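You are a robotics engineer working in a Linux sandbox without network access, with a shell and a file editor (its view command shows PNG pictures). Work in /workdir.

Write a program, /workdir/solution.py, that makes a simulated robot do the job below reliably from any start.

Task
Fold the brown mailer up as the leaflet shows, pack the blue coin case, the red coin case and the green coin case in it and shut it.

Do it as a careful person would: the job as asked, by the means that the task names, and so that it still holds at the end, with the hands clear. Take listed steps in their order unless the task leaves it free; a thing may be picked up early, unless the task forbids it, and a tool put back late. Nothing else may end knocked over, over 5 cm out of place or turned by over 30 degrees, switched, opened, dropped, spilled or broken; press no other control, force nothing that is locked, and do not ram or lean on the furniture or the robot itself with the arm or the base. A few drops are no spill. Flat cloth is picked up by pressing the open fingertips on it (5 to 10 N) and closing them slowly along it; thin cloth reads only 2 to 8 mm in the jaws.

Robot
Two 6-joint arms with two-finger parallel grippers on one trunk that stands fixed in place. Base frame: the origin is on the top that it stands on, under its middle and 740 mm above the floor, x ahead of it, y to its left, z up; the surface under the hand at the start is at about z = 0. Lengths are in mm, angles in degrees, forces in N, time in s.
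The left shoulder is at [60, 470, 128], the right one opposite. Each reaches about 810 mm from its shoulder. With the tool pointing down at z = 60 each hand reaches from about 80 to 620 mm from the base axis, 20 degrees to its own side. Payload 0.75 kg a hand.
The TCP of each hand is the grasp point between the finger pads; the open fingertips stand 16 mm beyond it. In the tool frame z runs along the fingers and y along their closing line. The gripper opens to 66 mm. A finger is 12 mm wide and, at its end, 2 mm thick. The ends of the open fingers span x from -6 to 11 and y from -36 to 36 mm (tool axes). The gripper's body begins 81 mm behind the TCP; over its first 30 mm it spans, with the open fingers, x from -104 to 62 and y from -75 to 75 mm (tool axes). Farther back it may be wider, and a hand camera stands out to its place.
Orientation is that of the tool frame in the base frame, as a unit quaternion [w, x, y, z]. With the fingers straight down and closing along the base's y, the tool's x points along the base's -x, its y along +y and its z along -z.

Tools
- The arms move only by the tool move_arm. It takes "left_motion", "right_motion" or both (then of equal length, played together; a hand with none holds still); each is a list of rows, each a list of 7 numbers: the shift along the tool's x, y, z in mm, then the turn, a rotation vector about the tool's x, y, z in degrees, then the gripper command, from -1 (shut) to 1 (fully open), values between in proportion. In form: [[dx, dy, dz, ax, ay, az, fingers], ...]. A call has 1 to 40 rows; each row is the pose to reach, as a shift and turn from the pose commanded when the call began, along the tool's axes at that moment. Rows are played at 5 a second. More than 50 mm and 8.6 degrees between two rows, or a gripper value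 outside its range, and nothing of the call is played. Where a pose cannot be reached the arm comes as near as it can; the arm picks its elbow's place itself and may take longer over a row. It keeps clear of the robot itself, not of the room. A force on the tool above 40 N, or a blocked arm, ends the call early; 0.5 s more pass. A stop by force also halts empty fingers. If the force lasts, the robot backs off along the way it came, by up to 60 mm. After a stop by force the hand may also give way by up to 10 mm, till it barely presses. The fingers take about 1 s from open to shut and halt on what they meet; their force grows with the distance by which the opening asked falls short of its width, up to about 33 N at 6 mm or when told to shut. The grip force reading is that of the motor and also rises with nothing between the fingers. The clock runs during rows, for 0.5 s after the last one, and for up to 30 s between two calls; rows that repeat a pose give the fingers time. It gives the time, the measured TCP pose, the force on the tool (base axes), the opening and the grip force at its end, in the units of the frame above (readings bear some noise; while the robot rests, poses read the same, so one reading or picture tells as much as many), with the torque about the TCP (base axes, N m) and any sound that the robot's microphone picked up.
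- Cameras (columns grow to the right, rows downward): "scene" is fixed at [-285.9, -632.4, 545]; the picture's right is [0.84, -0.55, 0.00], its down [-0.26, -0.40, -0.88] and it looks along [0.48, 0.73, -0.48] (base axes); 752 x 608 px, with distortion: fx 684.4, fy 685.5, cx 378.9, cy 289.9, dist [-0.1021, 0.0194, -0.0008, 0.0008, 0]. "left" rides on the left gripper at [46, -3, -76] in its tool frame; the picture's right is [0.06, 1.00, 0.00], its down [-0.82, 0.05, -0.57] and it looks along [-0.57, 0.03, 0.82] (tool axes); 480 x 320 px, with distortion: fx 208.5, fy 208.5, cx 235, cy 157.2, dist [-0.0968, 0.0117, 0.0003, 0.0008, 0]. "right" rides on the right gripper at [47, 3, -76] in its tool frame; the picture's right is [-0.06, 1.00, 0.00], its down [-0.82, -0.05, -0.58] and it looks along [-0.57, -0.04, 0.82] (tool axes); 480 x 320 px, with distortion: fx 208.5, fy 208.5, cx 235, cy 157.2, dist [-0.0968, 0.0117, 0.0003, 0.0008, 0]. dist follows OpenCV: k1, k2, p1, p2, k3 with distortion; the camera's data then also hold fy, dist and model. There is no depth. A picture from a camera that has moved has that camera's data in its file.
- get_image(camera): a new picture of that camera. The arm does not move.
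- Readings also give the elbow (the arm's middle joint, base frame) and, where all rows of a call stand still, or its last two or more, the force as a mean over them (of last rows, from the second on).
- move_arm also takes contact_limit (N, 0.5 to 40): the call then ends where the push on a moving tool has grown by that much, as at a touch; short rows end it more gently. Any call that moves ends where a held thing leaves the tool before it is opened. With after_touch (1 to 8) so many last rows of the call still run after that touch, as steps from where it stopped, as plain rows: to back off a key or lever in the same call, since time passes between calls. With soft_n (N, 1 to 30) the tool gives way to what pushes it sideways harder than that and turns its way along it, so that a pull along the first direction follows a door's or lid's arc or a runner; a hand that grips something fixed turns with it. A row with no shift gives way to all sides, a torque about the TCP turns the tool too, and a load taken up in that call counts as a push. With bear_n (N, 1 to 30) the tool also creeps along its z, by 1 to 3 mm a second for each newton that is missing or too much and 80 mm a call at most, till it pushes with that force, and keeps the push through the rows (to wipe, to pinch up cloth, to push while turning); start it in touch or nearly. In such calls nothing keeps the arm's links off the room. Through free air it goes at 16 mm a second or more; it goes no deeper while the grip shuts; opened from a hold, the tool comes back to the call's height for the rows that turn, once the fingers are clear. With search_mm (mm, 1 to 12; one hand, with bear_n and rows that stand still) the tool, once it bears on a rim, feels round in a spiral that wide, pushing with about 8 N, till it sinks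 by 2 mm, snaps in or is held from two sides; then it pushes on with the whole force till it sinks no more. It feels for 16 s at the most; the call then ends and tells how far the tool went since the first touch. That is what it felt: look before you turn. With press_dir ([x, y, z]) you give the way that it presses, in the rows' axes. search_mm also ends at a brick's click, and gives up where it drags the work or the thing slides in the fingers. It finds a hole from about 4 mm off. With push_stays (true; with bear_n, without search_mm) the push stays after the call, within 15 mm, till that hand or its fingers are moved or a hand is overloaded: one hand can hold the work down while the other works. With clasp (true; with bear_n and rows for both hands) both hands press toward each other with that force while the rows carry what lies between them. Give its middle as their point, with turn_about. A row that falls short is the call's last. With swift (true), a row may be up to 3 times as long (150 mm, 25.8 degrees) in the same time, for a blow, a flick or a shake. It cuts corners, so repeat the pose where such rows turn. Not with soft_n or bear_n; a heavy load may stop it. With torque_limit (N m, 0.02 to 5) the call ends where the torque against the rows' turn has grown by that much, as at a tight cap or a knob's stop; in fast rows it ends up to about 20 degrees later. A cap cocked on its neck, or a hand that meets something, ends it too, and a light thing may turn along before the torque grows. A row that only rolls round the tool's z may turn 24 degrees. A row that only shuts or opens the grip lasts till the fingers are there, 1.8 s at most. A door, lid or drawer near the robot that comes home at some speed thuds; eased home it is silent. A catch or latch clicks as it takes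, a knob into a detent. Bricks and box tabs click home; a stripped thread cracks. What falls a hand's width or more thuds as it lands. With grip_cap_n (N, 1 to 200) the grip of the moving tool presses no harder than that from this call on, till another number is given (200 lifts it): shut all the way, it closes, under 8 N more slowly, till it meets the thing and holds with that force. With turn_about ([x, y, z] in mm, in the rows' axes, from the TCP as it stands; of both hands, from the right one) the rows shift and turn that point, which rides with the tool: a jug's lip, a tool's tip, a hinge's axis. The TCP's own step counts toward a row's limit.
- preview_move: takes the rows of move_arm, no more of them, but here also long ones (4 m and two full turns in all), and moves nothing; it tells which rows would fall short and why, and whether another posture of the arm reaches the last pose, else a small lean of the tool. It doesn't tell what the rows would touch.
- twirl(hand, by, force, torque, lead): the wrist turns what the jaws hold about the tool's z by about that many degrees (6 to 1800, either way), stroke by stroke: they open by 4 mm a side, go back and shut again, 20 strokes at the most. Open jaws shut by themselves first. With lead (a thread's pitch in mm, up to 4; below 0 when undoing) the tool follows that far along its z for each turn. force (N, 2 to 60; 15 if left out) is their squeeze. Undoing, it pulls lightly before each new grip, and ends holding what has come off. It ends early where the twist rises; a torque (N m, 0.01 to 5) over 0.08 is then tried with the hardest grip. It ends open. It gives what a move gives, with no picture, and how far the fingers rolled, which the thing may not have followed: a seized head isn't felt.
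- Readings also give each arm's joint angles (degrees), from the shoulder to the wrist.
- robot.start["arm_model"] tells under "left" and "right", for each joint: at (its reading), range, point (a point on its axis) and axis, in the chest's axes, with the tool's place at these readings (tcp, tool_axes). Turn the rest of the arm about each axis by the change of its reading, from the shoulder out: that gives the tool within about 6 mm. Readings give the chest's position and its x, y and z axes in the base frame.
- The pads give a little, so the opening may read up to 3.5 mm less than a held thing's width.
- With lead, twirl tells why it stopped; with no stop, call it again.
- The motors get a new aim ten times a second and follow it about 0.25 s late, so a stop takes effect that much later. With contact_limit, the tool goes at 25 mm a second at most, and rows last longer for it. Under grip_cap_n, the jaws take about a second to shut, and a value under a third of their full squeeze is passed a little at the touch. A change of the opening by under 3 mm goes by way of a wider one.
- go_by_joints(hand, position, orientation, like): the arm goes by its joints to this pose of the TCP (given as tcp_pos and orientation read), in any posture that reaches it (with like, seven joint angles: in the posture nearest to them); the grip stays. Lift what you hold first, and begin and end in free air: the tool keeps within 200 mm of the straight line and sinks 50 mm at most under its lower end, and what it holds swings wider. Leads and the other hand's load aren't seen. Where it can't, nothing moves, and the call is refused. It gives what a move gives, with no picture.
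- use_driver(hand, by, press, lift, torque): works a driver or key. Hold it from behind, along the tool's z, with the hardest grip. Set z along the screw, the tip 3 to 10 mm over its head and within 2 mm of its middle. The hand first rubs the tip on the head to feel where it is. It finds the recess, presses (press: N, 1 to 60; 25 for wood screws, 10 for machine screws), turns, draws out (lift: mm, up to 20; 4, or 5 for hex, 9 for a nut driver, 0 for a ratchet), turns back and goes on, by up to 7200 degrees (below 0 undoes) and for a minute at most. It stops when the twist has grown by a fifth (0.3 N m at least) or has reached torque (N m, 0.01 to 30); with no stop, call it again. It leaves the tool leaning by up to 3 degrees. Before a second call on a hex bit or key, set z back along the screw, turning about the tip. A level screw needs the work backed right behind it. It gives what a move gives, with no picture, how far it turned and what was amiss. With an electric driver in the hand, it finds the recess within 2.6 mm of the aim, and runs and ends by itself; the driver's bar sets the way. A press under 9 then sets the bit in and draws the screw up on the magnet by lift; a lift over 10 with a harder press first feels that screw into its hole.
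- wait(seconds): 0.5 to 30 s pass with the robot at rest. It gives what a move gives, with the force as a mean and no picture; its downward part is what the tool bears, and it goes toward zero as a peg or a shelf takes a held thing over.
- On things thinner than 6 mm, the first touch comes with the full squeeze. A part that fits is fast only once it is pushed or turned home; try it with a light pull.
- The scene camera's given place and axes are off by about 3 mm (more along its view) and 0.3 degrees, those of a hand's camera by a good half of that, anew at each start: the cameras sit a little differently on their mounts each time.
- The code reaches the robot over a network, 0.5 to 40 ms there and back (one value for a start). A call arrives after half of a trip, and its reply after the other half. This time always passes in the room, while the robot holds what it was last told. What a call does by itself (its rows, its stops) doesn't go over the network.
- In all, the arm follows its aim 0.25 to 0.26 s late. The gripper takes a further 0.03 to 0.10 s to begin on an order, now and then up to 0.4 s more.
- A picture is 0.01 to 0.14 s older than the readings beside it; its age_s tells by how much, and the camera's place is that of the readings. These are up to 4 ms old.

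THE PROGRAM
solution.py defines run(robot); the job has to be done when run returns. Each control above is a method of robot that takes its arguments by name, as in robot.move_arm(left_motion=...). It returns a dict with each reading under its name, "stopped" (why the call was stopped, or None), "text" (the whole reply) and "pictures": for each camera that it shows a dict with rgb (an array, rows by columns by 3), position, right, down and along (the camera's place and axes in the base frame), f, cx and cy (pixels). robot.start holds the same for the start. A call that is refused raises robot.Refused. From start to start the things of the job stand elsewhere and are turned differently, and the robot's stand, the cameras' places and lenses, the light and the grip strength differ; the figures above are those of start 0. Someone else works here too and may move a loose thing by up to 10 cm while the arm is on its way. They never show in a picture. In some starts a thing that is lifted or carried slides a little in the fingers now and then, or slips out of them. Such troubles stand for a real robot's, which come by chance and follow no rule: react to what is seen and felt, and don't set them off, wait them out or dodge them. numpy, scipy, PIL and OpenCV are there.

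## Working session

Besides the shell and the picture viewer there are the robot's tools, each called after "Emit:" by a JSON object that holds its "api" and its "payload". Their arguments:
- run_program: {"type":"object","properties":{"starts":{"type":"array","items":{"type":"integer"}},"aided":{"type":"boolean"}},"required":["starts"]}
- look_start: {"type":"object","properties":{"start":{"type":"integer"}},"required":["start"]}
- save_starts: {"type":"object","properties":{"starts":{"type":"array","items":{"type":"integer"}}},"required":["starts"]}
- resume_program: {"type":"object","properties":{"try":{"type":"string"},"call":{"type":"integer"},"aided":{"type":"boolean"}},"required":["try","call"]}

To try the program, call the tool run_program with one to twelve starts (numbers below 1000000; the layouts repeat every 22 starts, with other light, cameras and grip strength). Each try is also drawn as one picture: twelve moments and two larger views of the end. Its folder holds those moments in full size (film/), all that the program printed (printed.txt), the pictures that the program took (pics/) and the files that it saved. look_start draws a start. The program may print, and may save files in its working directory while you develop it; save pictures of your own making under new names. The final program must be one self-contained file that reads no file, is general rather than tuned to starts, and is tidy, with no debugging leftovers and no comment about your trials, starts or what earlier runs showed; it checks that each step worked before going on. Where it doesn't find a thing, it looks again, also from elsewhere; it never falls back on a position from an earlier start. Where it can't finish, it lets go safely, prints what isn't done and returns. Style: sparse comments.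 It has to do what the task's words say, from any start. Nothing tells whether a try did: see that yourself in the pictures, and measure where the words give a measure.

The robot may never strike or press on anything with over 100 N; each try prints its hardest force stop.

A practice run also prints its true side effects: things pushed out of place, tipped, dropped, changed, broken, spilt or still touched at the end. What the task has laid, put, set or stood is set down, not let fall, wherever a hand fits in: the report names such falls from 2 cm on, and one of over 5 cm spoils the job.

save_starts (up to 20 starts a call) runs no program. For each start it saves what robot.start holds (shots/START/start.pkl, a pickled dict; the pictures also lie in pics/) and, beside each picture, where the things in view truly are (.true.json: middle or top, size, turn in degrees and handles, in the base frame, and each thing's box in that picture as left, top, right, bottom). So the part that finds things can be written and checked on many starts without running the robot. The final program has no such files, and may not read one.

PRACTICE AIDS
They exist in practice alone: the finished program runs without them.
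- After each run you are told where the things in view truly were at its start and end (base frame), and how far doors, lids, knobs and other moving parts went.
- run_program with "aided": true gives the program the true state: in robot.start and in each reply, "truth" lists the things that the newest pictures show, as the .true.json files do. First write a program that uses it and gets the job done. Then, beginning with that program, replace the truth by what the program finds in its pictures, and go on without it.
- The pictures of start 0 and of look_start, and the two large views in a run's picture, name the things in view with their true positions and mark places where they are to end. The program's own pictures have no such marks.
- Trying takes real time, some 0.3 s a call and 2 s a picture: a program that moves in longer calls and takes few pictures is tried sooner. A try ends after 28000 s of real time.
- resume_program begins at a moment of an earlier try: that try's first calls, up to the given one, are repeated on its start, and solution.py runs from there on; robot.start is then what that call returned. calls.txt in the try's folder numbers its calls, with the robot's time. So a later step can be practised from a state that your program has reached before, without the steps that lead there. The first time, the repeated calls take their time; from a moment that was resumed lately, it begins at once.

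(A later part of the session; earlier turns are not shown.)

Emit:
{"api": "run_program", "payload": {"starts": [78,82,85,104,111,115,117,122,125,126,127,128], "aided": true}}

```text
start 78: the program ran to its end; ended at 568 s after 406 calls; force stops 0; side effects: none; picture: runs/070_start78/film.png
truly, at the start (base frame, mm): brown mailer middle [90.0, 258.0, 2.0], turned -64.0 degrees; blue coin case middle [56.0, -153.0, 12.0], turned -89.0 degrees; brown mailer inside top [94.0, 259.0, 3.0], turned -64.0 degrees; red coin case middle [141.0, -157.0, 12.0], turned -97.0 degrees; green coin case middle [226.0, -160.0, 12.0], turned -86.0 degrees; brown mailer right inner wall middle [172.0, 90.0, 2.0], turned to 0.0 degrees (shut 90.0, open 0.0); brown mailer right wall top middle [158.0, 118.0, 2.0], turned to 0.0 degrees (shut 90.0, open 0.0); brown mailer right back ear middle [215.0, 191.0, 2.0], turned to 0.0 degrees (shut 90.0, open 0.0); brown mailer right outer wall middle [144.0, 147.0, 2.0], turned to -0.0 degrees (shut 90.0, open 0.0); brown mailer right lid wing middle [287.0, 238.0, 2.0], turned to 0.0 degrees (shut 90.0, open 0.0); brown tray middle [460.0, -130.0, 15.0], turned -90.0 degrees; grey goods tray middle [141.0, -157.0, 6.0], turned -92.0 degrees; brown mailer right front ear middle [66.0, 118.0, 2.0], turned to -0.0 degrees (shut 90.0, open 0.0); full nickel tube middle [415.0, 512.0, 42.0], turned 90.0 degrees; brown mailer tuck flap middle [312.0, 366.0, 2.0], turned to -0.0 degrees (shut 90.0, open 0.0); red cloth middle [432.0, 230.0, 10.0], its own corners [[387.0, 423.0, 1.0], [374.0, 37.0, 1.0], [503.0, 37.0, 1.0], [478.0, 425.0, 2.0]], 41% lying open
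truly, at the end (base frame, mm): brown mailer middle [201.0, 121.0, 2.0], turned -109.0 degrees; brown mailer back wall middle [255.0, 103.0, 31.0], turned to 87.0 degrees (shut 90.0, open 0.0); brown mailer lid middle [206.0, 120.0, 59.0], turned to 93.6 degrees (shut 90.0, open 0.0); brown mailer right back ear middle [203.0, 26.0, 30.0], turned to 89.5 degrees (shut 90.0, open 0.0); brown mailer tuck flap middle [153.0, 138.0, 33.0], turned to 85.2 degrees (shut 90.0, open 0.0); brown mailer right lid wing middle [180.0, 45.0, 38.0], turned to 98.4 degrees (shut 90.0, open 0.0); brown mailer front wall middle [147.0, 140.0, 30.0], turned to 86.6 degrees (shut 90.0, open 0.0); brown mailer right wall top middle [172.0, 36.0, 60.0], turned to 78.0 degrees (shut 90.0, open 0.0); brown mailer right inner wall middle [174.0, 40.0, 32.0], turned to 101.1 degrees (shut 90.0, open 0.0); brown mailer right outer wall middle [171.0, 33.0, 31.0], turned to 89.6 degrees (shut 90.0, open 0.0); brown mailer left wall top middle [231.0, 207.0, 60.0], turned to 80.2 degrees (shut 90.0, open 0.0); brown mailer right front ear middle [141.0, 47.0, 31.0], turned to 89.5 degrees (shut 90.0, open 0.0); brown mailer left inner wall middle [229.0, 203.0, 32.0], turned to 99.0 degrees (shut 90.0, open 0.0); brown mailer left outer wall middle [232.0, 210.0, 31.0], turned to 89.6 degrees (shut 90.0, open 0.0); red cloth middle [432.0, 230.0, 10.0], its own corners [[387.0, 423.0, 1.0], [374.0, 37.0, 1.0], [503.0, 37.0, 1.0], [478.0, 425.0, 2.0]], 41% lying open; brown tray middle [460.0, -130.0, 15.0], turned -90.0 degrees
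truly, parts that move: brown mailer right inner wall turns from 90 (shut) to 0 (open) degrees: 0 at the start, 0 to 119.2 on the way, 101.1 at the end; brown mailer right wall top turns from 90 (shut) to 0 (open) degrees: 0 at the start, 0 to 92 on the way, 78 at the end; brown mailer right back ear turns from 90 (shut) to 0 (open) degrees: 0 at the start, -25.2 to 151.6 on the way, 89.5 at the end; brown mailer right outer wall turns from 90 (shut) to 0 (open) degrees: -0 at the start, -1 to 90.6 on the way, 89.6 at the end; brown mailer right lid wing turns from 90 (shut) to 0 (open) degrees: 0 at the start, -0.2 to 170.1 on the way, 98.4 at the end; brown mailer right front ear turns from 90 (shut) to 0 (open) degrees: -0 at the start, -10.6 to 164.6 on the way, 89.5 at the end; brown mailer tuck flap turns from 90 (shut) to 0 (open) degrees: -0 at the start, -0 to 105.4 on the way, 85.2 at the end; brown mailer front wall turns from 90 (shut) to 0 (open) degrees: 0 at the start, 0 to 139.8 on the way, 86.6 at the end
Letting go: the red coin case is not where it was.

start 82: the program ran to its end; ended at 642 s after 446 calls; force stops 1, the hardest at 40 N; side effects: none; picture: runs/070_start82/film.png
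truly, at the start (base frame, mm): brown mailer middle [129.0, 183.0, 2.0], turned -99.0 degrees; blue coin case middle [196.0, -314.0, 12.0], turned 24.0 degrees; brown mailer inside top [133.0, 182.0, 3.0], turned -99.0 degrees; red coin case middle [166.0, -235.0, 12.0], turned 16.0 degrees; green coin case middle [135.0, -156.0, 12.0], turned 27.0 degrees; brown mailer tuck flap middle [373.0, 146.0, 3.0], turned to 0.1 degrees (shut 90.0, open 0.0); brown mailer lid middle [295.0, 157.0, 2.0], turned to 0.4 degrees (shut 90.0, open 0.0); brown mailer right lid wing middle [280.0, 55.0, 2.0], turned to -0.0 degrees (shut 90.0, open 0.0); red cloth middle [431.0, 130.0, 10.0], its own corners [[387.0, 323.0, 1.0], [374.0, -62.0, 1.0], [503.0, -63.0, 1.0], [478.0, 325.0, 2.0]], 41% lying open; brown mailer back wall middle [213.0, 170.0, 2.0], turned to 0.2 degrees (shut 90.0, open 0.0); brown mailer right back ear middle [194.0, 57.0, 2.0], turned to -0.0 degrees (shut 90.0, open 0.0); brown mailer left lid wing middle [311.0, 259.0, 2.0], turned to -0.0 degrees (shut 90.0, open 0.0); brown mailer left back ear middle [229.0, 283.0, 2.0], turned to -0.0 degrees (shut 90.0, open 0.0); leaflet middle [619.0, 125.0, 133.0], turned -93.0 degrees; brown tray middle [460.0, -230.0, 15.0], turned -90.0 degrees; grey goods tray middle [166.0, -235.0, 6.0], turned 21.0 degrees
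truly, at the end (base frame, mm): brown mailer middle [194.0, 124.0, 2.0], turned -108.0 degrees; brown mailer back wall middle [249.0, 107.0, 31.0], turned to 86.9 degrees (shut 90.0, open 0.0); brown mailer lid middle [199.0, 123.0, 59.0], turned to 93.9 degrees (shut 90.0, open 0.0); brown mailer right back ear middle [198.0, 28.0, 30.0], turned to 89.5 degrees (shut 90.0, open 0.0); brown mailer tuck flap middle [146.0, 140.0, 32.0], turned to 85.0 degrees (shut 90.0, open 0.0); brown mailer front wall middle [140.0, 142.0, 30.0], turned to 87.5 degrees (shut 90.0, open 0.0); brown mailer right lid wing middle [174.0, 46.0, 37.0], turned to 94.3 degrees (shut 90.0, open 0.0); brown mailer right wall top middle [167.0, 38.0, 60.0], turned to 82.2 degrees (shut 90.0, open 0.0); brown mailer right inner wall middle [168.0, 42.0, 32.0], turned to 97.0 degrees (shut 90.0, open 0.0); brown mailer left wall top middle [222.0, 210.0, 60.0], turned to 80.5 degrees (shut 90.0, open 0.0); brown mailer right outer wall middle [166.0, 35.0, 31.0], turned to 89.5 degrees (shut 90.0, open 0.0); brown mailer right front ear middle [136.0, 48.0, 30.0], turned to 89.5 degrees (shut 90.0, open 0.0); brown mailer left inner wall middle [221.0, 207.0, 32.0], turned to 98.7 degrees (shut 90.0, open 0.0); brown mailer left outer wall middle [223.0, 213.0, 31.0], turned to 89.6 degrees (shut 90.0, open 0.0); red cloth middle [439.0, 133.0, 9.0], its own corners [[339.0, 251.0, 3.0], [349.0, -25.0, 1.0], [501.0, -63.0, 1.0], [486.0, 324.0, 2.0]], 45% lying open; leaflet middle [619.0, 125.0, 133.0], turned -93.0 degrees
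truly, parts that move: brown mailer tuck flap turns from 90 (shut) to 0 (open) degrees: 0.1 at the start, -1.8 to 99.5 on the way, 85 at the end; brown mailer lid turns from 90 (shut) to 0 (open) degrees: 0.4 at the start, 0.1 to 93.9 on the way, 93.9 at the end; brown mailer right lid wing turns from 90 (shut) to 0 (open) degrees: -0 at the start, -0.4 to 172 on the way, 94.3 at the end; brown mailer back wall turns from 90 (shut) to 0 (open) degrees: 0.2 at the start, 0 to 149 on the way, 86.9 at the end; brown mailer right back ear turns from 90 (shut) to 0 (open) degrees: -0 at the start, -30.9 to 157.9 on the way, 89.5 at the end; brown mailer left lid wing turns from 90 (shut) to 0 (open) degrees: -0 at the start, -0 to 172 on the way, 99.7 at the end; brown mailer left back ear turns from 90 (shut) to 0 (open) degrees: -0 at the start, -13 to 159.1 on the way, 89.6 at the end; brown mailer right inner wall turns from 90 (shut) to 0 (open) degrees: -0 at the start, -0 to 116.7 on the way, 97 at the end
Letting go: stopped in row 2 (right hand): the force on the tool passed its limit at 40 N (the readings are from after the stop); the commanded pose is now the measured one.

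start 85: the program ran to its end; ended at 734 s after 498 calls; force stops 0; side effects: none; picture: runs/070_start85/film.png
truly, at the start (base frame, mm): brown mailer middle [86.0, 197.0, 2.0], turned -86.0 degrees; blue coin case middle [205.0, -269.0, 12.0], turned 69.0 degrees; brown mailer inside top [90.0, 197.0, 3.0], turned -86.0 degrees; red coin case middle [127.0, -235.0, 12.0], turned 61.0 degrees; green coin case middle [50.0, -200.0, 12.0], turned 72.0 degrees; brown tray middle [460.0, -230.0, 15.0], turned -90.0 degrees; red cloth middle [432.0, 130.0, 10.0], its own corners [[387.0, 323.0, 1.0], [374.0, -62.0, 1.0], [503.0, -63.0, 1.0], [478.0, 325.0, 2.0]], 41% lying open; brown mailer right lid wing middle [261.0, 106.0, 2.0], turned to 0.0 degrees (shut 90.0, open 0.0); brown mailer tuck flap middle [332.0, 214.0, 2.0], turned to -0.0 degrees (shut 90.0, open 0.0); brown mailer lid middle [253.0, 209.0, 2.0], turned to -0.0 degrees (shut 90.0, open 0.0); brown mailer right back ear middle [177.0, 89.0, 2.0], turned to 0.0 degrees (shut 90.0, open 0.0); ring light middle [465.0, -480.0, 126.0], turned -90.0 degrees; leaflet middle [615.0, 163.0, 133.0], turned -92.0 degrees; brown mailer back wall middle [170.0, 203.0, 2.0], turned to -0.0 degrees (shut 90.0, open 0.0); brown mailer right wall top middle [96.0, 42.0, 2.0], turned to 0.0 degrees (shut 90.0, open 0.0); brown mailer right outer wall middle [94.0, 75.0, 2.0], turned to -0.0 degrees (shut 90.0, open 0.0)
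truly, at the end (base frame, mm): brown mailer middle [230.0, 112.0, 2.0], turned -112.0 degrees; green coin case middle [233.0, 110.0, 27.0], turned 68.0 degrees; brown mailer right wall top middle [196.0, 28.0, 60.0], turned to 77.0 degrees (shut 90.0, open 0.0); brown mailer right lid wing middle [198.0, 40.0, 74.0], turned to 98.1 degrees (shut 90.0, open 0.0); brown mailer right outer wall middle [195.0, 25.0, 31.0], turned to 89.7 degrees (shut 90.0, open 0.0); brown mailer tuck flap middle [176.0, 134.0, 116.0], turned to 48.7 degrees (shut 90.0, open 0.0); brown mailer lid middle [240.0, 108.0, 91.0], turned to 53.5 degrees (shut 90.0, open 0.0); grey goods tray middle [127.0, -235.0, 6.0], turned 66.0 degrees; brown mailer back wall middle [281.0, 91.0, 31.0], turned to 91.3 degrees (shut 90.0, open 0.0); brown tray middle [460.0, -230.0, 15.0], turned -90.0 degrees; brown mailer front wall middle [179.0, 133.0, 30.0], turned to 91.3 degrees (shut 90.0, open 0.0); brown mailer left lid wing middle [257.0, 186.0, 74.0], turned to 99.1 degrees (shut 90.0, open 0.0); brown mailer left inner wall middle [263.0, 192.0, 32.0], turned to 99.6 degrees (shut 90.0, open 0.0); red cloth middle [432.0, 130.0, 10.0], its own corners [[387.0, 323.0, 1.0], [374.0, -62.0, 1.0], [503.0, -63.0, 1.0], [478.0, 325.0, 2.0]], 41% lying open; yellow plug middle [248.0, -456.0, 6.0], turned 0.0 degrees; yellow plug middle [202.0, -456.0, 6.0], turned 0.0 degrees
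truly, parts that move: brown mailer right lid wing turns from 90 (shut) to 0 (open) degrees: 0 at the start, -1.1 to 170.8 on the way, 98.1 at the end; brown mailer tuck flap turns from 90 (shut) to 0 (open) degrees: -0 at the start, -0 to 96.4 on the way, 48.7 at the end; brown mailer lid turns from 90 (shut) to 0 (open) degrees: -0 at the start, -0 to 87.2 on the way, 53.5 at the end; brown mailer right back ear turns from 90 (shut) to 0 (open) degrees: 0 at the start, -28 to 158.3 on the way, 89.5 at the end; brown mailer back wall turns from 90 (shut) to 0 (open) degrees: -0 at the start, -0 to 148.3 on the way, 91.3 at the end; brown mailer right wall top turns from 90 (shut) to 0 (open) degrees: 0 at the start, 0 to 90.1 on the way, 77 at the end; brown mailer right outer wall turns from 90 (shut) to 0 (open) degrees: -0 at the start, -0.8 to 90.5 on the way, 89.7 at the end; brown mailer right inner wall turns from 90 (shut) to 0 (open) degrees: 0 at the start, 0 to 119.1 on the way, 102.1 at the end
Letting go: the crease is not folded far enough.
Letting go: the crease is not folded far enough.
Letting go: the crease is not folded far enough.
Letting go: the crease is not folded far enough.
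GAVE UP shutting_the_lid

start 104: the program ran to its end; ended at 615 s after 437 calls; force stops 0; side effects: none; picture: runs/070_start104/film.png
truly, at the start (base frame, mm): brown mailer middle [129.0, 183.0, 2.0], turned -99.0 degrees; blue coin case middle [196.0, -314.0, 12.0], turned 24.0 degrees; red coin case middle [166.0, -235.0, 12.0], turned 16.0 degrees; green coin case middle [135.0, -155.0, 12.0], turned 27.0 degrees; brown tray middle [460.0, -230.0, 15.0], turned -90.0 degrees; brown mailer right lid wing middle [280.0, 55.0, 2.0], turned to -0.0 degrees (shut 90.0, open 0.0); brown mailer right back ear middle [194.0, 57.0, 2.0], turned to -0.0 degrees (shut 90.0, open 0.0); brown mailer lid middle [295.0, 158.0, 2.0], turned to 0.4 degrees (shut 90.0, open 0.0); grey goods tray middle [166.0, -235.0, 6.0], turned 21.0 degrees; brown mailer tuck flap middle [373.0, 146.0, 3.0], turned to 0.1 degrees (shut 90.0, open 0.0); brown mailer back wall middle [213.0, 170.0, 2.0], turned to 0.2 degrees (shut 90.0, open 0.0); red cloth middle [431.0, 130.0, 10.0], its own corners [[387.0, 323.0, 1.0], [374.0, -62.0, 1.0], [503.0, -63.0, 1.0], [478.0, 325.0, 2.0]], 41% lying open; brown mailer right outer wall middle [111.0, 62.0, 2.0], turned to 0.0 degrees (shut 90.0, open 0.0); brown mailer right wall top middle [106.0, 30.0, 2.0], turned to -0.0 degrees (shut 90.0, open 0.0); brown mailer right inner wall middle [101.0, -2.0, 2.0], turned to -0.0 degrees (shut 90.0, open 0.0); ring light middle [465.0, -480.0, 126.0], turned -90.0 degrees
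truly, at the end (base frame, mm): brown mailer middle [198.0, 124.0, 2.0], turned -109.0 degrees; brown mailer back wall middle [252.0, 106.0, 31.0], turned to 87.2 degrees (shut 90.0, open 0.0); brown mailer lid middle [203.0, 123.0, 58.0], turned to 93.9 degrees (shut 90.0, open 0.0); brown mailer right back ear middle [200.0, 28.0, 30.0], turned to 89.5 degrees (shut 90.0, open 0.0); brown mailer tuck flap middle [150.0, 140.0, 32.0], turned to 85.0 degrees (shut 90.0, open 0.0); brown mailer front wall middle [145.0, 142.0, 30.0], turned to 87.4 degrees (shut 90.0, open 0.0); brown mailer right lid wing middle [177.0, 48.0, 37.0], turned to 99.2 degrees (shut 90.0, open 0.0); brown mailer right wall top middle [169.0, 39.0, 60.0], turned to 77.9 degrees (shut 90.0, open 0.0); brown mailer right inner wall middle [170.0, 42.0, 32.0], turned to 101.2 degrees (shut 90.0, open 0.0); brown mailer left wall top middle [228.0, 209.0, 60.0], turned to 79.7 degrees (shut 90.0, open 0.0); brown mailer right outer wall middle [168.0, 36.0, 31.0], turned to 89.6 degrees (shut 90.0, open 0.0); brown mailer right front ear middle [139.0, 49.0, 30.0], turned to 89.5 degrees (shut 90.0, open 0.0); brown mailer left inner wall middle [226.0, 206.0, 32.0], turned to 99.5 degrees (shut 90.0, open 0.0); brown mailer left outer wall middle [229.0, 212.0, 31.0], turned to 89.6 degrees (shut 90.0, open 0.0); red cloth middle [448.0, 133.0, 8.0], its own corners [[348.0, 257.0, 1.0], [371.0, -17.0, 1.0], [494.0, -69.0, 1.0], [505.0, 319.0, 2.0]], 44% lying open; leaflet middle [619.0, 125.0, 133.0], turned -93.0 degrees
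truly, parts that move: brown mailer right lid wing turns from 90 (shut) to 0 (open) degrees: -0 at the start, -0.4 to 171.3 on the way, 99.2 at the end; brown mailer right back ear turns from 90 (shut) to 0 (open) degrees: -0 at the start, -27.4 to 156.4 on the way, 89.5 at the end; brown mailer lid turns from 90 (shut) to 0 (open) degrees: 0.4 at the start, 0.2 to 93.9 on the way, 93.9 at the end; brown mailer tuck flap turns from 90 (shut) to 0 (open) degrees: 0.1 at the start, -1.4 to 100.6 on the way, 85 at the end; brown mailer back wall turns from 90 (shut) to 0 (open) degrees: 0.2 at the start, 0 to 147.7 on the way, 87.2 at the end; brown mailer right outer wall turns from 90 (shut) to 0 (open) degrees: 0 at the start, -0.1 to 90.5 on the way, 89.6 at the end; brown mailer right wall top turns from 90 (shut) to 0 (open) degrees: -0 at the start, -0.1 to 92.3 on the way, 77.9 at the end; brown mailer right inner wall turns from 90 (shut) to 0 (open) degrees: -0 at the start, -0.1 to 118.7 on the way, 101.2 at the end

start 111: the program ran to its end; ended at 547 s after 378 calls; force stops 0; side effects: none; picture: runs/070_start111/film.png
truly, at the start (base frame, mm): brown mailer middle [56.0, 194.0, 2.0], turned -108.0 degrees; blue coin case middle [169.0, -271.0, 12.0], turned 46.0 degrees; brown mailer inside top [60.0, 193.0, 3.0], turned -108.0 degrees; red coin case middle [111.0, -208.0, 12.0], turned 38.0 degrees; green coin case middle [54.0, -146.0, 12.0], turned 49.0 degrees; brown tray middle [460.0, -180.0, 15.0], turned -90.0 degrees; brown mailer tuck flap middle [290.0, 117.0, 2.0], turned to -0.0 degrees (shut 90.0, open 0.0); ring light middle [465.0, -430.0, 126.0], turned -90.0 degrees; red cloth middle [432.0, 180.0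, 10.0], its own corners [[387.0, 373.0, 1.0], [374.0, -13.0, 1.0], [503.0, -13.0, 1.0], [478.0, 375.0, 2.0]], 41% lying open; brown mailer lid middle [215.0, 142.0, 2.0], turned to -0.0 degrees (shut 90.0, open 0.0); brown mailer left lid wing middle [248.0, 240.0, 2.0], turned to 0.0 degrees (shut 90.0, open 0.0); yellow plug middle [248.0, -406.0, 6.0], turned 0.0 degrees; grey goods tray middle [111.0, -208.0, 6.0], turned 43.0 degrees; brown mailer right lid wing middle [184.0, 43.0, 2.0], turned to 0.0 degrees (shut 90.0, open 0.0); brown mailer back wall middle [136.0, 168.0, 2.0], turned to -0.0 degrees (shut 90.0, open 0.0); brown mailer left back ear middle [170.0, 277.0, 2.0], turned to 0.0 degrees (shut 90.0, open 0.0)
truly, at the end (base frame, mm): brown mailer middle [212.0, 120.0, 2.0], turned -108.0 degrees; brown mailer back wall middle [266.0, 102.0, 31.0], turned to 86.0 degrees (shut 90.0, open 0.0); brown mailer lid middle [217.0, 119.0, 58.0], turned to 95.1 degrees (shut 90.0, open 0.0); brown mailer right back ear middle [215.0, 24.0, 31.0], turned to 89.5 degrees (shut 90.0, open 0.0); brown mailer tuck flap middle [164.0, 136.0, 32.0], turned to 83.7 degrees (shut 90.0, open 0.0); brown mailer right lid wing middle [192.0, 43.0, 37.0], turned to 97.5 degrees (shut 90.0, open 0.0); brown mailer front wall middle [158.0, 138.0, 30.0], turned to 87.3 degrees (shut 90.0, open 0.0); brown mailer right wall top middle [184.0, 35.0, 60.0], turned to 77.4 degrees (shut 90.0, open 0.0); brown mailer right inner wall middle [185.0, 38.0, 33.0], turned to 101.7 degrees (shut 90.0, open 0.0); brown mailer left wall top middle [240.0, 206.0, 60.0], turned to 79.2 degrees (shut 90.0, open 0.0); brown mailer right outer wall middle [183.0, 31.0, 31.0], turned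 to 89.6 degrees (shut 90.0, open 0.0); brown mailer right front ear middle [153.0, 45.0, 30.0], turned to 89.5 degrees (shut 90.0, open 0.0); brown mailer left inner wall middle [239.0, 202.0, 32.0], turned to 100.0 degrees (shut 90.0, open 0.0); brown mailer left outer wall middle [241.0, 209.0, 31.0], turned to 89.6 degrees (shut 90.0, open 0.0); red cloth middle [432.0, 180.0, 10.0], its own corners [[387.0, 373.0, 1.0], [374.0, -13.0, 1.0], [503.0, -13.0, 1.0], [478.0, 375.0, 2.0]], 41% lying open; brown tray middle [460.0, -180.0, 15.0], turned -90.0 degrees
truly, parts that move: brown mailer tuck flap turns from 90 (shut) to 0 (open) degrees: -0 at the start, -0 to 96.8 on the way, 83.7 at the end; brown mailer lid turns from 90 (shut) to 0 (open) degrees: -0 at the start, -0.1 to 95.1 on the way, 95.1 at the end; brown mailer left lid wing turns from 90 (shut) to 0 (open) degrees: 0 at the start, 0 to 172 on the way, 99.8 at the end; brown mailer right lid wing turns from 90 (shut) to 0 (open) degrees: 0 at the start, -0.8 to 168.8 on the way, 97.5 at the end; brown mailer back wall turns from 90 (shut) to 0 (open) degrees: -0 at the start, -0 to 148.3 on the way, 86 at the end; brown mailer left back ear turns from 90 (shut) to 0 (open) degrees: 0 at the start, -11.7 to 167.2 on the way, 89.7 at the end; brown mailer right back ear turns from 90 (shut) to 0 (open) degrees: 0 at the start, -28.1 to 148.7 on the way, 89.5 at the end; brown mailer right inner wall turns from 90 (shut) to 0 (open) degrees: 0 at the start, 0 to 118.9 on the way, 101.7 at the end

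start 115: the program ran to its end; ended at 637 s after 451 calls; force stops 0; side effects: none; picture: runs/070_start115/film.png
truly, at the start (base frame, mm): brown mailer middle [126.0, 250.0, 2.0], turned -86.0 degrees; blue coin case middle [68.0, -147.0, 12.0], turned -85.0 degrees; brown mailer inside top [130.0, 250.0, 3.0], turned -86.0 degrees; red coin case middle [153.0, -144.0, 12.0], turned -93.0 degrees; green coin case middle [238.0, -141.0, 12.0], turned -82.0 degrees; brown mailer right back ear middle [217.0, 142.0, 2.0], turned to -0.0 degrees (shut 90.0, open 0.0); brown mailer right inner wall middle [139.0, 64.0, 2.0], turned to -0.0 degrees (shut 90.0, open 0.0); brown mailer right lid wing middle [301.0, 159.0, 2.0], turned to -0.0 degrees (shut 90.0, open 0.0); brown mailer right wall top middle [137.0, 95.0, 2.0], turned to -0.0 degrees (shut 90.0, open 0.0); grey goods tray middle [153.0, -144.0, 6.0], turned -88.0 degrees; brown mailer right outer wall middle [135.0, 128.0, 2.0], turned to 0.0 degrees (shut 90.0, open 0.0); red cloth middle [432.0, 180.0, 10.0], its own corners [[387.0, 373.0, 1.0], [374.0, -12.0, 1.0], [503.0, -13.0, 1.0], [478.0, 375.0, 2.0]], 41% lying open; brown tray middle [460.0, -180.0, 15.0], turned -90.0 degrees; brown mailer lid middle [293.0, 262.0, 2.0], turned to 0.3 degrees (shut 90.0, open 0.0); brown mailer tuck flap middle [372.0, 268.0, 3.0], turned to 0.1 degrees (shut 90.0, open 0.0); brown mailer back wall middle [210.0, 256.0, 2.0], turned to 0.2 degrees (shut 90.0, open 0.0)
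truly, at the end (base frame, mm): brown mailer middle [203.0, 125.0, 2.0], turned -110.0 degrees; brown mailer back wall middle [256.0, 106.0, 31.0], turned to 88.2 degrees (shut 90.0, open 0.0); brown mailer lid middle [207.0, 124.0, 60.0], turned to 90.8 degrees (shut 90.0, open 0.0); brown mailer right back ear middle [202.0, 30.0, 30.0], turned to 89.5 degrees (shut 90.0, open 0.0); brown mailer tuck flap middle [155.0, 143.0, 36.0], turned to 87.9 degrees (shut 90.0, open 0.0); brown mailer right lid wing middle [178.0, 50.0, 39.0], turned to 98.0 degrees (shut 90.0, open 0.0); brown mailer right wall top middle [172.0, 41.0, 60.0], turned to 77.8 degrees (shut 90.0, open 0.0); brown mailer front wall middle [150.0, 145.0, 30.0], turned to 86.1 degrees (shut 90.0, open 0.0); brown mailer right inner wall middle [174.0, 44.0, 32.0], turned to 101.3 degrees (shut 90.0, open 0.0); brown mailer right outer wall middle [171.0, 38.0, 31.0], turned to 89.6 degrees (shut 90.0, open 0.0); brown mailer left wall top middle [235.0, 210.0, 60.0], turned to 78.4 degrees (shut 90.0, open 0.0); brown mailer right front ear middle [141.0, 52.0, 31.0], turned to 89.5 degrees (shut 90.0, open 0.0); brown mailer left inner wall middle [233.0, 206.0, 32.0], turned to 100.8 degrees (shut 90.0, open 0.0); brown mailer left outer wall middle [236.0, 213.0, 31.0], turned to 89.6 degrees (shut 90.0, open 0.0); red cloth middle [447.0, 184.0, 8.0], its own corners [[358.0, 356.0, 9.0], [375.0, 8.0, 1.0], [501.0, -12.0, 1.0], [500.0, 374.0, 2.0]], 48% lying open; grey goods tray middle [152.0, -144.0, 6.0], turned -88.0 degrees
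truly, parts that move: brown mailer right back ear turns from 90 (shut) to 0 (open) degrees: -0 at the start, -27.9 to 152.9 on the way, 89.5 at the end; brown mailer right inner wall turns from 90 (shut) to 0 (open) degrees: -0 at the start, -0.1 to 119.2 on the way, 101.3 at the end; brown mailer right lid wing turns from 90 (shut) to 0 (open) degrees: -0 at the start, -0 to 172 on the way, 98 at the end; brown mailer right wall top turns from 90 (shut) to 0 (open) degrees: -0 at the start, -0.2 to 90.9 on the way, 77.8 at the end; brown mailer right outer wall turns from 90 (shut) to 0 (open) degrees: 0 at the start, -0.8 to 90.6 on the way, 89.6 at the end; brown mailer lid turns from 90 (shut) to 0 (open) degrees: 0.3 at the start, -0 to 90.8 on the way, 90.8 at the end; brown mailer tuck flap turns from 90 (shut) to 0 (open) degrees: 0.1 at the start, -1.9 to 106.6 on the way, 87.9 at the end; brown mailer back wall turns from 90 (shut) to 0 (open) degrees: 0.2 at the start, 0 to 148.3 on the way, 88.2 at the end
Letting go: the crease is not folded far enough.

start 117: the program ran to its end; ended at 645 s after 450 calls; force stops 0; side effects: none; picture: runs/070_start117/film.png
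truly, at the start (base frame, mm): brown mailer middle [127.0, 150.0, 2.0], turned -85.0 degrees; blue coin case middle [214.0, -195.0, 12.0], turned 118.0 degrees; brown mailer inside top [131.0, 151.0, 3.0], turned -85.0 degrees; red coin case middle [137.0, -232.0, 12.0], turned 110.0 degrees; green coin case middle [60.0, -268.0, 12.0], turned 121.0 degrees; brown mailer right lid wing middle [305.0, 63.0, 2.0], turned to -0.0 degrees (shut 90.0, open 0.0); red cloth middle [432.0, 130.0, 10.0], its own corners [[385.0, 322.0, 1.0], [374.0, -63.0, 1.0], [503.0, -63.0, 1.0], [478.0, 325.0, 2.0]], 41% lying open; brown mailer right back ear middle [221.0, 44.0, 2.0], turned to -0.0 degrees (shut 90.0, open 0.0); brown mailer tuck flap middle [373.0, 173.0, 3.0], turned to 0.1 degrees (shut 90.0, open 0.0); brown mailer lid middle [294.0, 166.0, 2.0], turned to 0.4 degrees (shut 90.0, open 0.0); ring light middle [465.0, -480.0, 126.0], turned -90.0 degrees; brown tray middle [460.0, -230.0, 15.0], turned -90.0 degrees; brown mailer back wall middle [212.0, 158.0, 2.0], turned to 0.2 degrees (shut 90.0, open 0.0); brown mailer right wall top middle [142.0, -4.0, 2.0], turned to -0.0 degrees (shut 90.0, open 0.0); brown mailer right outer wall middle [139.0, 28.0, 2.0], turned to 0.0 degrees (shut 90.0, open 0.0); brown mailer right inner wall middle [145.0, -35.0, 2.0], turned to -0.0 degrees (shut 90.0, open 0.0)
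truly, at the end (base frame, mm): brown mailer middle [204.0, 126.0, 2.0], turned -110.0 degrees; brown mailer back wall middle [257.0, 107.0, 31.0], turned to 87.1 degrees (shut 90.0, open 0.0); brown mailer lid middle [208.0, 125.0, 59.0], turned to 93.2 degrees (shut 90.0, open 0.0); brown mailer right back ear middle [204.0, 31.0, 30.0], turned to 89.5 degrees (shut 90.0, open 0.0); brown mailer tuck flap middle [156.0, 143.0, 33.0], turned to 85.7 degrees (shut 90.0, open 0.0); brown mailer front wall middle [150.0, 145.0, 30.0], turned to 87.3 degrees (shut 90.0, open 0.0); brown mailer right lid wing middle [181.0, 51.0, 38.0], turned to 98.0 degrees (shut 90.0, open 0.0); brown mailer right wall top middle [173.0, 41.0, 60.0], turned to 79.6 degrees (shut 90.0, open 0.0); brown mailer right inner wall middle [175.0, 45.0, 32.0], turned to 99.6 degrees (shut 90.0, open 0.0); brown mailer left wall top middle [234.0, 211.0, 60.0], turned to 80.7 degrees (shut 90.0, open 0.0); brown mailer right outer wall middle [172.0, 38.0, 31.0], turned to 89.6 degrees (shut 90.0, open 0.0); brown mailer right front ear middle [143.0, 52.0, 30.0], turned to 89.5 degrees (shut 90.0, open 0.0); brown mailer left inner wall middle [233.0, 208.0, 32.0], turned to 98.5 degrees (shut 90.0, open 0.0); brown mailer left outer wall middle [235.0, 215.0, 31.0], turned to 89.6 degrees (shut 90.0, open 0.0); red cloth middle [452.0, 128.0, 10.0], its own corners [[365.0, 293.0, 1.0], [368.0, -50.0, 1.0], [500.0, -65.0, 1.0], [494.0, 325.0, 2.0]], 45% lying open; leaflet middle [629.0, 137.0, 133.0], turned -90.0 degrees
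truly, parts that move: brown mailer right lid wing turns from 90 (shut) to 0 (open) degrees: -0 at the start, -1 to 169.4 on the way, 98 at the end; brown mailer right back ear turns from 90 (shut) to 0 (open) degrees: -0 at the start, -30 to 151.1 on the way, 89.5 at the end; brown mailer tuck flap turns from 90 (shut) to 0 (open) degrees: 0.1 at the start, -0 to 101.2 on the way, 85.7 at the end; brown mailer lid turns from 90 (shut) to 0 (open) degrees: 0.4 at the start, -0.1 to 93.2 on the way, 93.2 at the end; brown mailer back wall turns from 90 (shut) to 0 (open) degrees: 0.2 at the start, 0 to 148.7 on the way, 87.1 at the end; brown mailer right wall top turns from 90 (shut) to 0 (open) degrees: -0 at the start, -0.1 to 94.6 on the way, 79.6 at the end; brown mailer right outer wall turns from 90 (shut) to 0 (open) degrees: 0 at the start, -1.4 to 90.5 on the way, 89.6 at the end; brown mailer right inner wall turns from 90 (shut) to 0 (open) degrees: -0 at the start, -0 to 118.7 on the way, 99.6 at the end
Letting go: the crease is not folded far enough.

start 122: the program ran to its end; ended at 555 s after 398 calls; force stops 0; side effects: none; picture: runs/070_start122/film.png
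truly, at the start (base frame, mm): brown mailer middle [90.0, 258.0, 2.0], turned -64.0 degrees; blue coin case middle [56.0, -153.0, 12.0], turned -89.0 degrees; brown mailer inside top [94.0, 259.0, 3.0], turned -64.0 degrees; red coin case middle [141.0, -157.0, 12.0], turned -97.0 degrees; green coin case middle [226.0, -160.0, 12.0], turned -86.0 degrees; microphone middle [465.0, -480.0, 96.0], turned -90.0 degrees; ring light middle [465.0, -380.0, 126.0], turned -90.0 degrees; red plug middle [336.0, -479.0, 6.0], turned 0.0 degrees; red plug middle [290.0, -479.0, 6.0], turned 0.0 degrees; yellow lead middle [225.0, -482.0, 3.0]; full nickel tube middle [415.0, 512.0, 42.0], turned 90.0 degrees; full nickel tube middle [415.0, 575.0, 42.0], turned 90.0 degrees; white push cap middle [350.0, 512.0, 7.0], turned 90.0 degrees; brown mailer tuck flap middle [312.0, 366.0, 2.0], turned to -0.0 degrees (shut 90.0, open 0.0); white push cap middle [350.0, 575.0, 7.0], turned 90.0 degrees; full nickel tube middle [415.0, 637.0, 42.0], turned 90.0 degrees
truly, at the end (base frame, mm): brown mailer middle [194.0, 120.0, 2.0], turned -110.0 degrees; brown mailer back wall middle [247.0, 101.0, 31.0], turned to 87.3 degrees (shut 90.0, open 0.0); brown mailer lid middle [198.0, 119.0, 58.0], turned to 93.7 degrees (shut 90.0, open 0.0); brown mailer right back ear middle [194.0, 25.0, 30.0], turned to 89.5 degrees (shut 90.0, open 0.0); brown mailer tuck flap middle [146.0, 138.0, 32.0], turned to 85.3 degrees (shut 90.0, open 0.0); brown mailer front wall middle [140.0, 140.0, 30.0], turned to 87.5 degrees (shut 90.0, open 0.0); brown mailer right lid wing middle [171.0, 45.0, 37.0], turned to 98.6 degrees (shut 90.0, open 0.0); brown mailer right wall top middle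 [163.0, 35.0, 60.0], turned to 79.0 degrees (shut 90.0, open 0.0); brown mailer left wall top middle [224.0, 205.0, 60.0], turned to 80.8 degrees (shut 90.0, open 0.0); brown mailer right inner wall middle [165.0, 39.0, 32.0], turned to 100.2 degrees (shut 90.0, open 0.0); brown mailer right outer wall middle [162.0, 32.0, 31.0], turned to 89.6 degrees (shut 90.0, open 0.0); brown mailer left inner wall middle [223.0, 202.0, 32.0], turned to 98.4 degrees (shut 90.0, open 0.0); brown mailer right front ear middle [133.0, 46.0, 30.0], turned to 89.5 degrees (shut 90.0, open 0.0); brown mailer left outer wall middle [225.0, 208.0, 31.0], turned to 89.6 degrees (shut 90.0, open 0.0); red cloth middle [432.0, 230.0, 10.0], its own corners [[387.0, 423.0, 1.0], [374.0, 37.0, 1.0], [503.0, 37.0, 1.0], [478.0, 425.0, 2.0]], 41% lying open; brown tray middle [460.0, -130.0, 15.0], turned -90.0 degrees
truly, parts that move: brown mailer tuck flap turns from 90 (shut) to 0 (open) degrees: -0 at the start, -0 to 98.4 on the way, 85.3 at the end; brown mailer right inner wall turns from 90 (shut) to 0 (open) degrees: 0 at the start, 0 to 119.2 on the way, 100.2 at the end; brown mailer right outer wall turns from 90 (shut) to 0 (open) degrees: -0 at the start, -1.1 to 90.5 on the way, 89.6 at the end; brown mailer front wall turns from 90 (shut) to 0 (open) degrees: 0 at the start, 0 to 140.7 on the way, 87.5 at the end; brown mailer back wall turns from 90 (shut) to 0 (open) degrees: -0 at the start, -0 to 148.2 on the way, 87.3 at the end; brown mailer right back ear turns from 90 (shut) to 0 (open) degrees: 0 at the start, -27.8 to 155.3 on the way, 89.5 at the end; brown mailer left outer wall turns from 90 (shut) to 0 (open) degrees: -0 at the start, -0 to 90.5 on the way, 89.6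 at the end; brown mailer left front ear turns from 90 (shut) to 0 (open) degrees: -0 at the start, -12.5 to 166.6 on the way, 89.5 at the end
Letting go: the blue coin case is not where it was.

start 125: the program ran to its end; ended at 635 s after 449 calls; force stops 1, the hardest at 40 N; side effects: none; picture: runs/070_start125/film.png
truly, at the start (base frame, mm): brown mailer middle [59.0, 179.0, 2.0], turned -101.0 degrees; blue coin case middle [59.0, -228.0, 12.0], turned -98.0 degrees; brown mailer inside top [63.0, 178.0, 3.0], turned -101.0 degrees; red coin case middle [142.0, -244.0, 12.0], turned -106.0 degrees; green coin case middle [226.0, -259.0, 12.0], turned -95.0 degrees; brown mailer right lid wing middle [204.0, 45.0, 2.0], turned to 0.0 degrees (shut 90.0, open 0.0); brown mailer tuck flap middle [301.0, 130.0, 2.0], turned to -0.0 degrees (shut 90.0, open 0.0); brown tray middle [460.0, -230.0, 15.0], turned -90.0 degrees; brown mailer lid middle [223.0, 146.0, 2.0], turned to -0.0 degrees (shut 90.0, open 0.0); brown mailer right back ear middle [118.0, 51.0, 2.0], turned to 0.0 degrees (shut 90.0, open 0.0); ring light middle [465.0, -480.0, 126.0], turned -90.0 degrees; red cloth middle [432.0, 130.0, 10.0], its own corners [[387.0, 323.0, 1.0], [374.0, -62.0, 1.0], [503.0, -63.0, 1.0], [478.0, 325.0, 2.0]], 41% lying open; brown mailer back wall middle [142.0, 162.0, 2.0], turned to -0.0 degrees (shut 90.0, open 0.0); brown mailer left lid wing middle [244.0, 247.0, 2.0], turned to 0.0 degrees (shut 90.0, open 0.0); brown mailer right outer wall middle [35.0, 59.0, 2.0], turned to -0.0 degrees (shut 90.0, open 0.0); brown mailer right inner wall middle [22.0, -4.0, 2.0], turned to 0.0 degrees (shut 90.0, open 0.0)
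truly, at the end (base frame, mm): brown mailer middle [197.0, 127.0, 2.0], turned -109.0 degrees; brown mailer back wall middle [251.0, 109.0, 31.0], turned to 86.8 degrees (shut 90.0, open 0.0); brown mailer lid middle [201.0, 126.0, 59.0], turned to 93.3 degrees (shut 90.0, open 0.0); brown mailer right back ear middle [199.0, 32.0, 31.0], turned to 89.5 degrees (shut 90.0, open 0.0); brown mailer tuck flap middle [148.0, 144.0, 34.0], turned to 85.4 degrees (shut 90.0, open 0.0); brown mailer right lid wing middle [175.0, 51.0, 38.0], turned to 97.6 degrees (shut 90.0, open 0.0); brown mailer front wall middle [142.0, 146.0, 30.0], turned to 86.4 degrees (shut 90.0, open 0.0); brown mailer right wall top middle [168.0, 42.0, 60.0], turned to 81.2 degrees (shut 90.0, open 0.0); brown mailer right inner wall middle [169.0, 45.0, 32.0], turned to 98.0 degrees (shut 90.0, open 0.0); brown mailer right outer wall middle [167.0, 39.0, 31.0], turned to 89.5 degrees (shut 90.0, open 0.0); brown mailer left wall top middle [225.0, 213.0, 60.0], turned to 81.0 degrees (shut 90.0, open 0.0); red cloth middle [423.0, 131.0, 8.0], its own corners [[382.0, 324.0, 1.0], [376.0, -57.0, 1.0], [502.0, -63.0, 1.0], [476.0, 324.0, 2.0]], 46% lying open; brown mailer right front ear middle [137.0, 52.0, 31.0], turned to 89.5 degrees (shut 90.0, open 0.0); brown mailer left inner wall middle [224.0, 209.0, 32.0], turned to 98.2 degrees (shut 90.0, open 0.0); brown mailer left outer wall middle [226.0, 216.0, 31.0], turned to 89.6 degrees (shut 90.0, open 0.0); leaflet middle [619.0, 138.0, 133.0], turned -93.0 degrees
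truly, parts that move: brown mailer right lid wing turns from 90 (shut) to 0 (open) degrees: 0 at the start, -0.2 to 172 on the way, 97.6 at the end; brown mailer tuck flap turns from 90 (shut) to 0 (open) degrees: -0 at the start, -0 to 103.8 on the way, 85.4 at the end; brown mailer lid turns from 90 (shut) to 0 (open) degrees: -0 at the start, -0 to 93.3 on the way, 93.3 at the end; brown mailer right back ear turns from 90 (shut) to 0 (open) degrees: 0 at the start, -28.7 to 152.5 on the way, 89.5 at the end; brown mailer back wall turns from 90 (shut) to 0 (open) degrees: -0 at the start, -0 to 148.5 on the way, 86.8 at the end; brown mailer left lid wing turns from 90 (shut) to 0 (open) degrees: 0 at the start, 0 to 171.3 on the way, 99.1 at the end; brown mailer right outer wall turns from 90 (shut) to 0 (open) degrees: -0 at the start, -5.1 to 90.6 on the way, 89.5 at the end; brown mailer right inner wall turns from 90 (shut) to 0 (open) degrees: 0 at the start, 0 to 111.7 on the way, 98 at the end
Letting go: stopped in row 13 (left hand): the held thing left the tool; the commanded pose is now the measured one.
Letting go: the crease is not folded far enough.

start 126: the program ran to its end; ended at 632 s after 450 calls; force stops 0; side effects: none; picture: runs/070_start126/film.png
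truly, at the start (base frame, mm): brown mailer middle [129.0, 183.0, 2.0], turned -99.0 degrees; blue coin case middle [196.0, -314.0, 12.0], turned 24.0 degrees; brown mailer inside top [133.0, 182.0, 3.0], turned -99.0 degrees; red coin case middle [166.0, -235.0, 12.0], turned 16.0 degrees; green coin case middle [135.0, -155.0, 12.0], turned 27.0 degrees; brown mailer right lid wing middle [280.0, 55.0, 2.0], turned to -0.0 degrees (shut 90.0, open 0.0); brown mailer tuck flap middle [373.0, 146.0, 3.0], turned to 0.1 degrees (shut 90.0, open 0.0); red cloth middle [431.0, 130.0, 10.0], its own corners [[387.0, 323.0, 1.0], [374.0, -62.0, 1.0], [503.0, -63.0, 1.0], [478.0, 325.0, 2.0]], 41% lying open; brown mailer lid middle [295.0, 158.0, 2.0], turned to 0.4 degrees (shut 90.0, open 0.0); brown tray middle [460.0, -230.0, 15.0], turned -90.0 degrees; brown mailer right back ear middle [194.0, 57.0, 2.0], turned to -0.0 degrees (shut 90.0, open 0.0); brown mailer back wall middle [213.0, 170.0, 2.0], turned to 0.2 degrees (shut 90.0, open 0.0); brown mailer left lid wing middle [311.0, 260.0, 2.0], turned to -0.0 degrees (shut 90.0, open 0.0); grey goods tray middle [166.0, -235.0, 6.0], turned 21.0 degrees; leaflet middle [619.0, 125.0, 133.0], turned -93.0 degrees; brown mailer right outer wall middle [111.0, 62.0, 2.0], turned to 0.0 degrees (shut 90.0, open 0.0)
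truly, at the end (base frame, mm): brown mailer middle [201.0, 123.0, 2.0], turned -108.0 degrees; brown mailer back wall middle [256.0, 106.0, 31.0], turned to 87.2 degrees (shut 90.0, open 0.0); brown mailer lid middle [205.0, 122.0, 59.0], turned to 93.6 degrees (shut 90.0, open 0.0); brown mailer right back ear middle [205.0, 28.0, 30.0], turned to 89.5 degrees (shut 90.0, open 0.0); brown mailer tuck flap middle [153.0, 139.0, 32.0], turned to 85.3 degrees (shut 90.0, open 0.0); brown mailer right lid wing middle [181.0, 47.0, 38.0], turned to 98.6 degrees (shut 90.0, open 0.0); brown mailer front wall middle [147.0, 141.0, 30.0], turned to 87.3 degrees (shut 90.0, open 0.0); brown mailer right wall top middle [174.0, 37.0, 60.0], turned to 77.8 degrees (shut 90.0, open 0.0); brown mailer right inner wall middle [175.0, 41.0, 32.0], turned to 101.3 degrees (shut 90.0, open 0.0); brown mailer right outer wall middle [173.0, 34.0, 31.0], turned to 89.6 degrees (shut 90.0, open 0.0); brown mailer left wall top middle [229.0, 209.0, 60.0], turned to 80.0 degrees (shut 90.0, open 0.0); brown mailer right front ear middle [143.0, 47.0, 30.0], turned to 89.5 degrees (shut 90.0, open 0.0); brown mailer left inner wall middle [227.0, 206.0, 32.0], turned to 99.1 degrees (shut 90.0, open 0.0); brown mailer left outer wall middle [230.0, 212.0, 31.0], turned to 89.6 degrees (shut 90.0, open 0.0); red cloth middle [446.0, 131.0, 9.0], its own corners [[366.0, 246.0, 14.0], [354.0, -29.0, 1.0], [496.0, -66.0, 1.0], [502.0, 319.0, 2.0]], 44% lying open; leaflet middle [619.0, 125.0, 133.0], turned -93.0 degrees
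truly, parts that move: brown mailer right lid wing turns from 90 (shut) to 0 (open) degrees: -0 at the start, -0.3 to 170.5 on the way, 98.6 at the end; brown mailer tuck flap turns from 90 (shut) to 0 (open) degrees: 0.1 at the start, -2.2 to 107.3 on the way, 85.3 at the end; brown mailer lid turns from 90 (shut) to 0 (open) degrees: 0.4 at the start, 0.1 to 93.7 on the way, 93.6 at the end; brown mailer right back ear turns from 90 (shut) to 0 (open) degrees: -0 at the start, -27.3 to 157.4 on the way, 89.5 at the end; brown mailer back wall turns from 90 (shut) to 0 (open) degrees: 0.2 at the start, 0 to 147.7 on the way, 87.2 at the end; brown mailer left lid wing turns from 90 (shut) to 0 (open) degrees: -0 at the start, -0 to 171.3 on the way, 99.2 at the end; brown mailer right outer wall turns from 90 (shut) to 0 (open) degrees: 0 at the start, -0.1 to 90.6 on the way, 89.6 at the end; brown mailer right inner wall turns from 90 (shut) to 0 (open) degrees: -0 at the start, -0 to 118.2 on the way, 101.3 at the end
Letting go: the red coin case is not where it was.

start 127: the program ran to its end; ended at 780 s after 558 calls; force stops 0; side effects: none; picture: runs/070_start127/film.png
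truly, at the start (base frame, mm): brown mailer middle [136.0, 144.0, 2.0], turned -104.0 degrees; blue coin case middle [247.0, -248.0, 12.0], turned 97.0 degrees; brown mailer inside top [140.0, 143.0, 3.0], turned -104.0 degrees; red coin case middle [162.0, -253.0, 12.0], turned 89.0 degrees; brown mailer tuck flap middle [376.0, 86.0, 3.0], turned to 0.1 degrees (shut 90.0, open 0.0); red cloth middle [432.0, 80.0, 10.0], its own corners [[387.0, 273.0, 1.0], [374.0, -113.0, 1.0], [503.0, -113.0, 1.0], [478.0, 275.0, 2.0]], 41% lying open; brown mailer lid middle [299.0, 105.0, 2.0], turned to 0.4 degrees (shut 90.0, open 0.0); brown mailer right lid wing middle [276.0, 4.0, 2.0], turned to -0.0 degrees (shut 90.0, open 0.0); brown mailer back wall middle [219.0, 124.0, 2.0], turned to 0.2 degrees (shut 90.0, open 0.0); brown mailer left lid wing middle [324.0, 205.0, 2.0], turned to -0.0 degrees (shut 90.0, open 0.0); brown mailer right back ear middle [190.0, 13.0, 2.0], turned to -0.0 degrees (shut 90.0, open 0.0); brown tray middle [460.0, -280.0, 15.0], turned -90.0 degrees; leaflet middle [621.0, 97.0, 133.0], turned -87.0 degrees; grey goods tray middle [162.0, -253.0, 6.0], turned 94.0 degrees; brown mailer left back ear middle [244.0, 236.0, 2.0], turned to -0.0 degrees (shut 90.0, open 0.0); brown mailer right outer wall middle [108.0, 25.0, 2.0], turned to 0.0 degrees (shut 90.0, open 0.0)
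truly, at the end (base frame, mm): brown mailer middle [201.0, 121.0, 2.0], turned -109.0 degrees; brown mailer back wall middle [254.0, 103.0, 31.0], turned to 87.1 degrees (shut 90.0, open 0.0); brown mailer lid middle [205.0, 120.0, 58.0], turned to 94.0 degrees (shut 90.0, open 0.0); brown mailer right back ear middle [202.0, 25.0, 30.0], turned to 89.5 degrees (shut 90.0, open 0.0); brown mailer tuck flap middle [152.0, 138.0, 32.0], turned to 84.9 degrees (shut 90.0, open 0.0); brown mailer front wall middle [147.0, 140.0, 30.0], turned to 86.7 degrees (shut 90.0, open 0.0); brown mailer right lid wing middle [179.0, 45.0, 37.0], turned to 98.7 degrees (shut 90.0, open 0.0); brown mailer right wall top middle [171.0, 36.0, 60.0], turned to 79.7 degrees (shut 90.0, open 0.0); brown mailer right inner wall middle [172.0, 40.0, 32.0], turned to 99.5 degrees (shut 90.0, open 0.0); brown mailer left wall top middle [230.0, 206.0, 60.0], turned to 80.1 degrees (shut 90.0, open 0.0); brown mailer right outer wall middle [170.0, 33.0, 31.0], turned to 89.6 degrees (shut 90.0, open 0.0); brown mailer right front ear middle [140.0, 47.0, 31.0], turned to 89.5 degrees (shut 90.0, open 0.0); brown mailer left inner wall middle [229.0, 203.0, 32.0], turned to 99.1 degrees (shut 90.0, open 0.0); red cloth middle [451.0, 83.0, 10.0], its own corners [[361.0, 198.0, 1.0], [357.0, -68.0, 1.0], [500.0, -113.0, 1.0], [491.0, 271.0, 2.0]], 45% lying open; brown mailer left outer wall middle [231.0, 210.0, 31.0], turned to 89.6 degrees (shut 90.0, open 0.0); leaflet middle [621.0, 97.0, 133.0], turned -87.0 degrees
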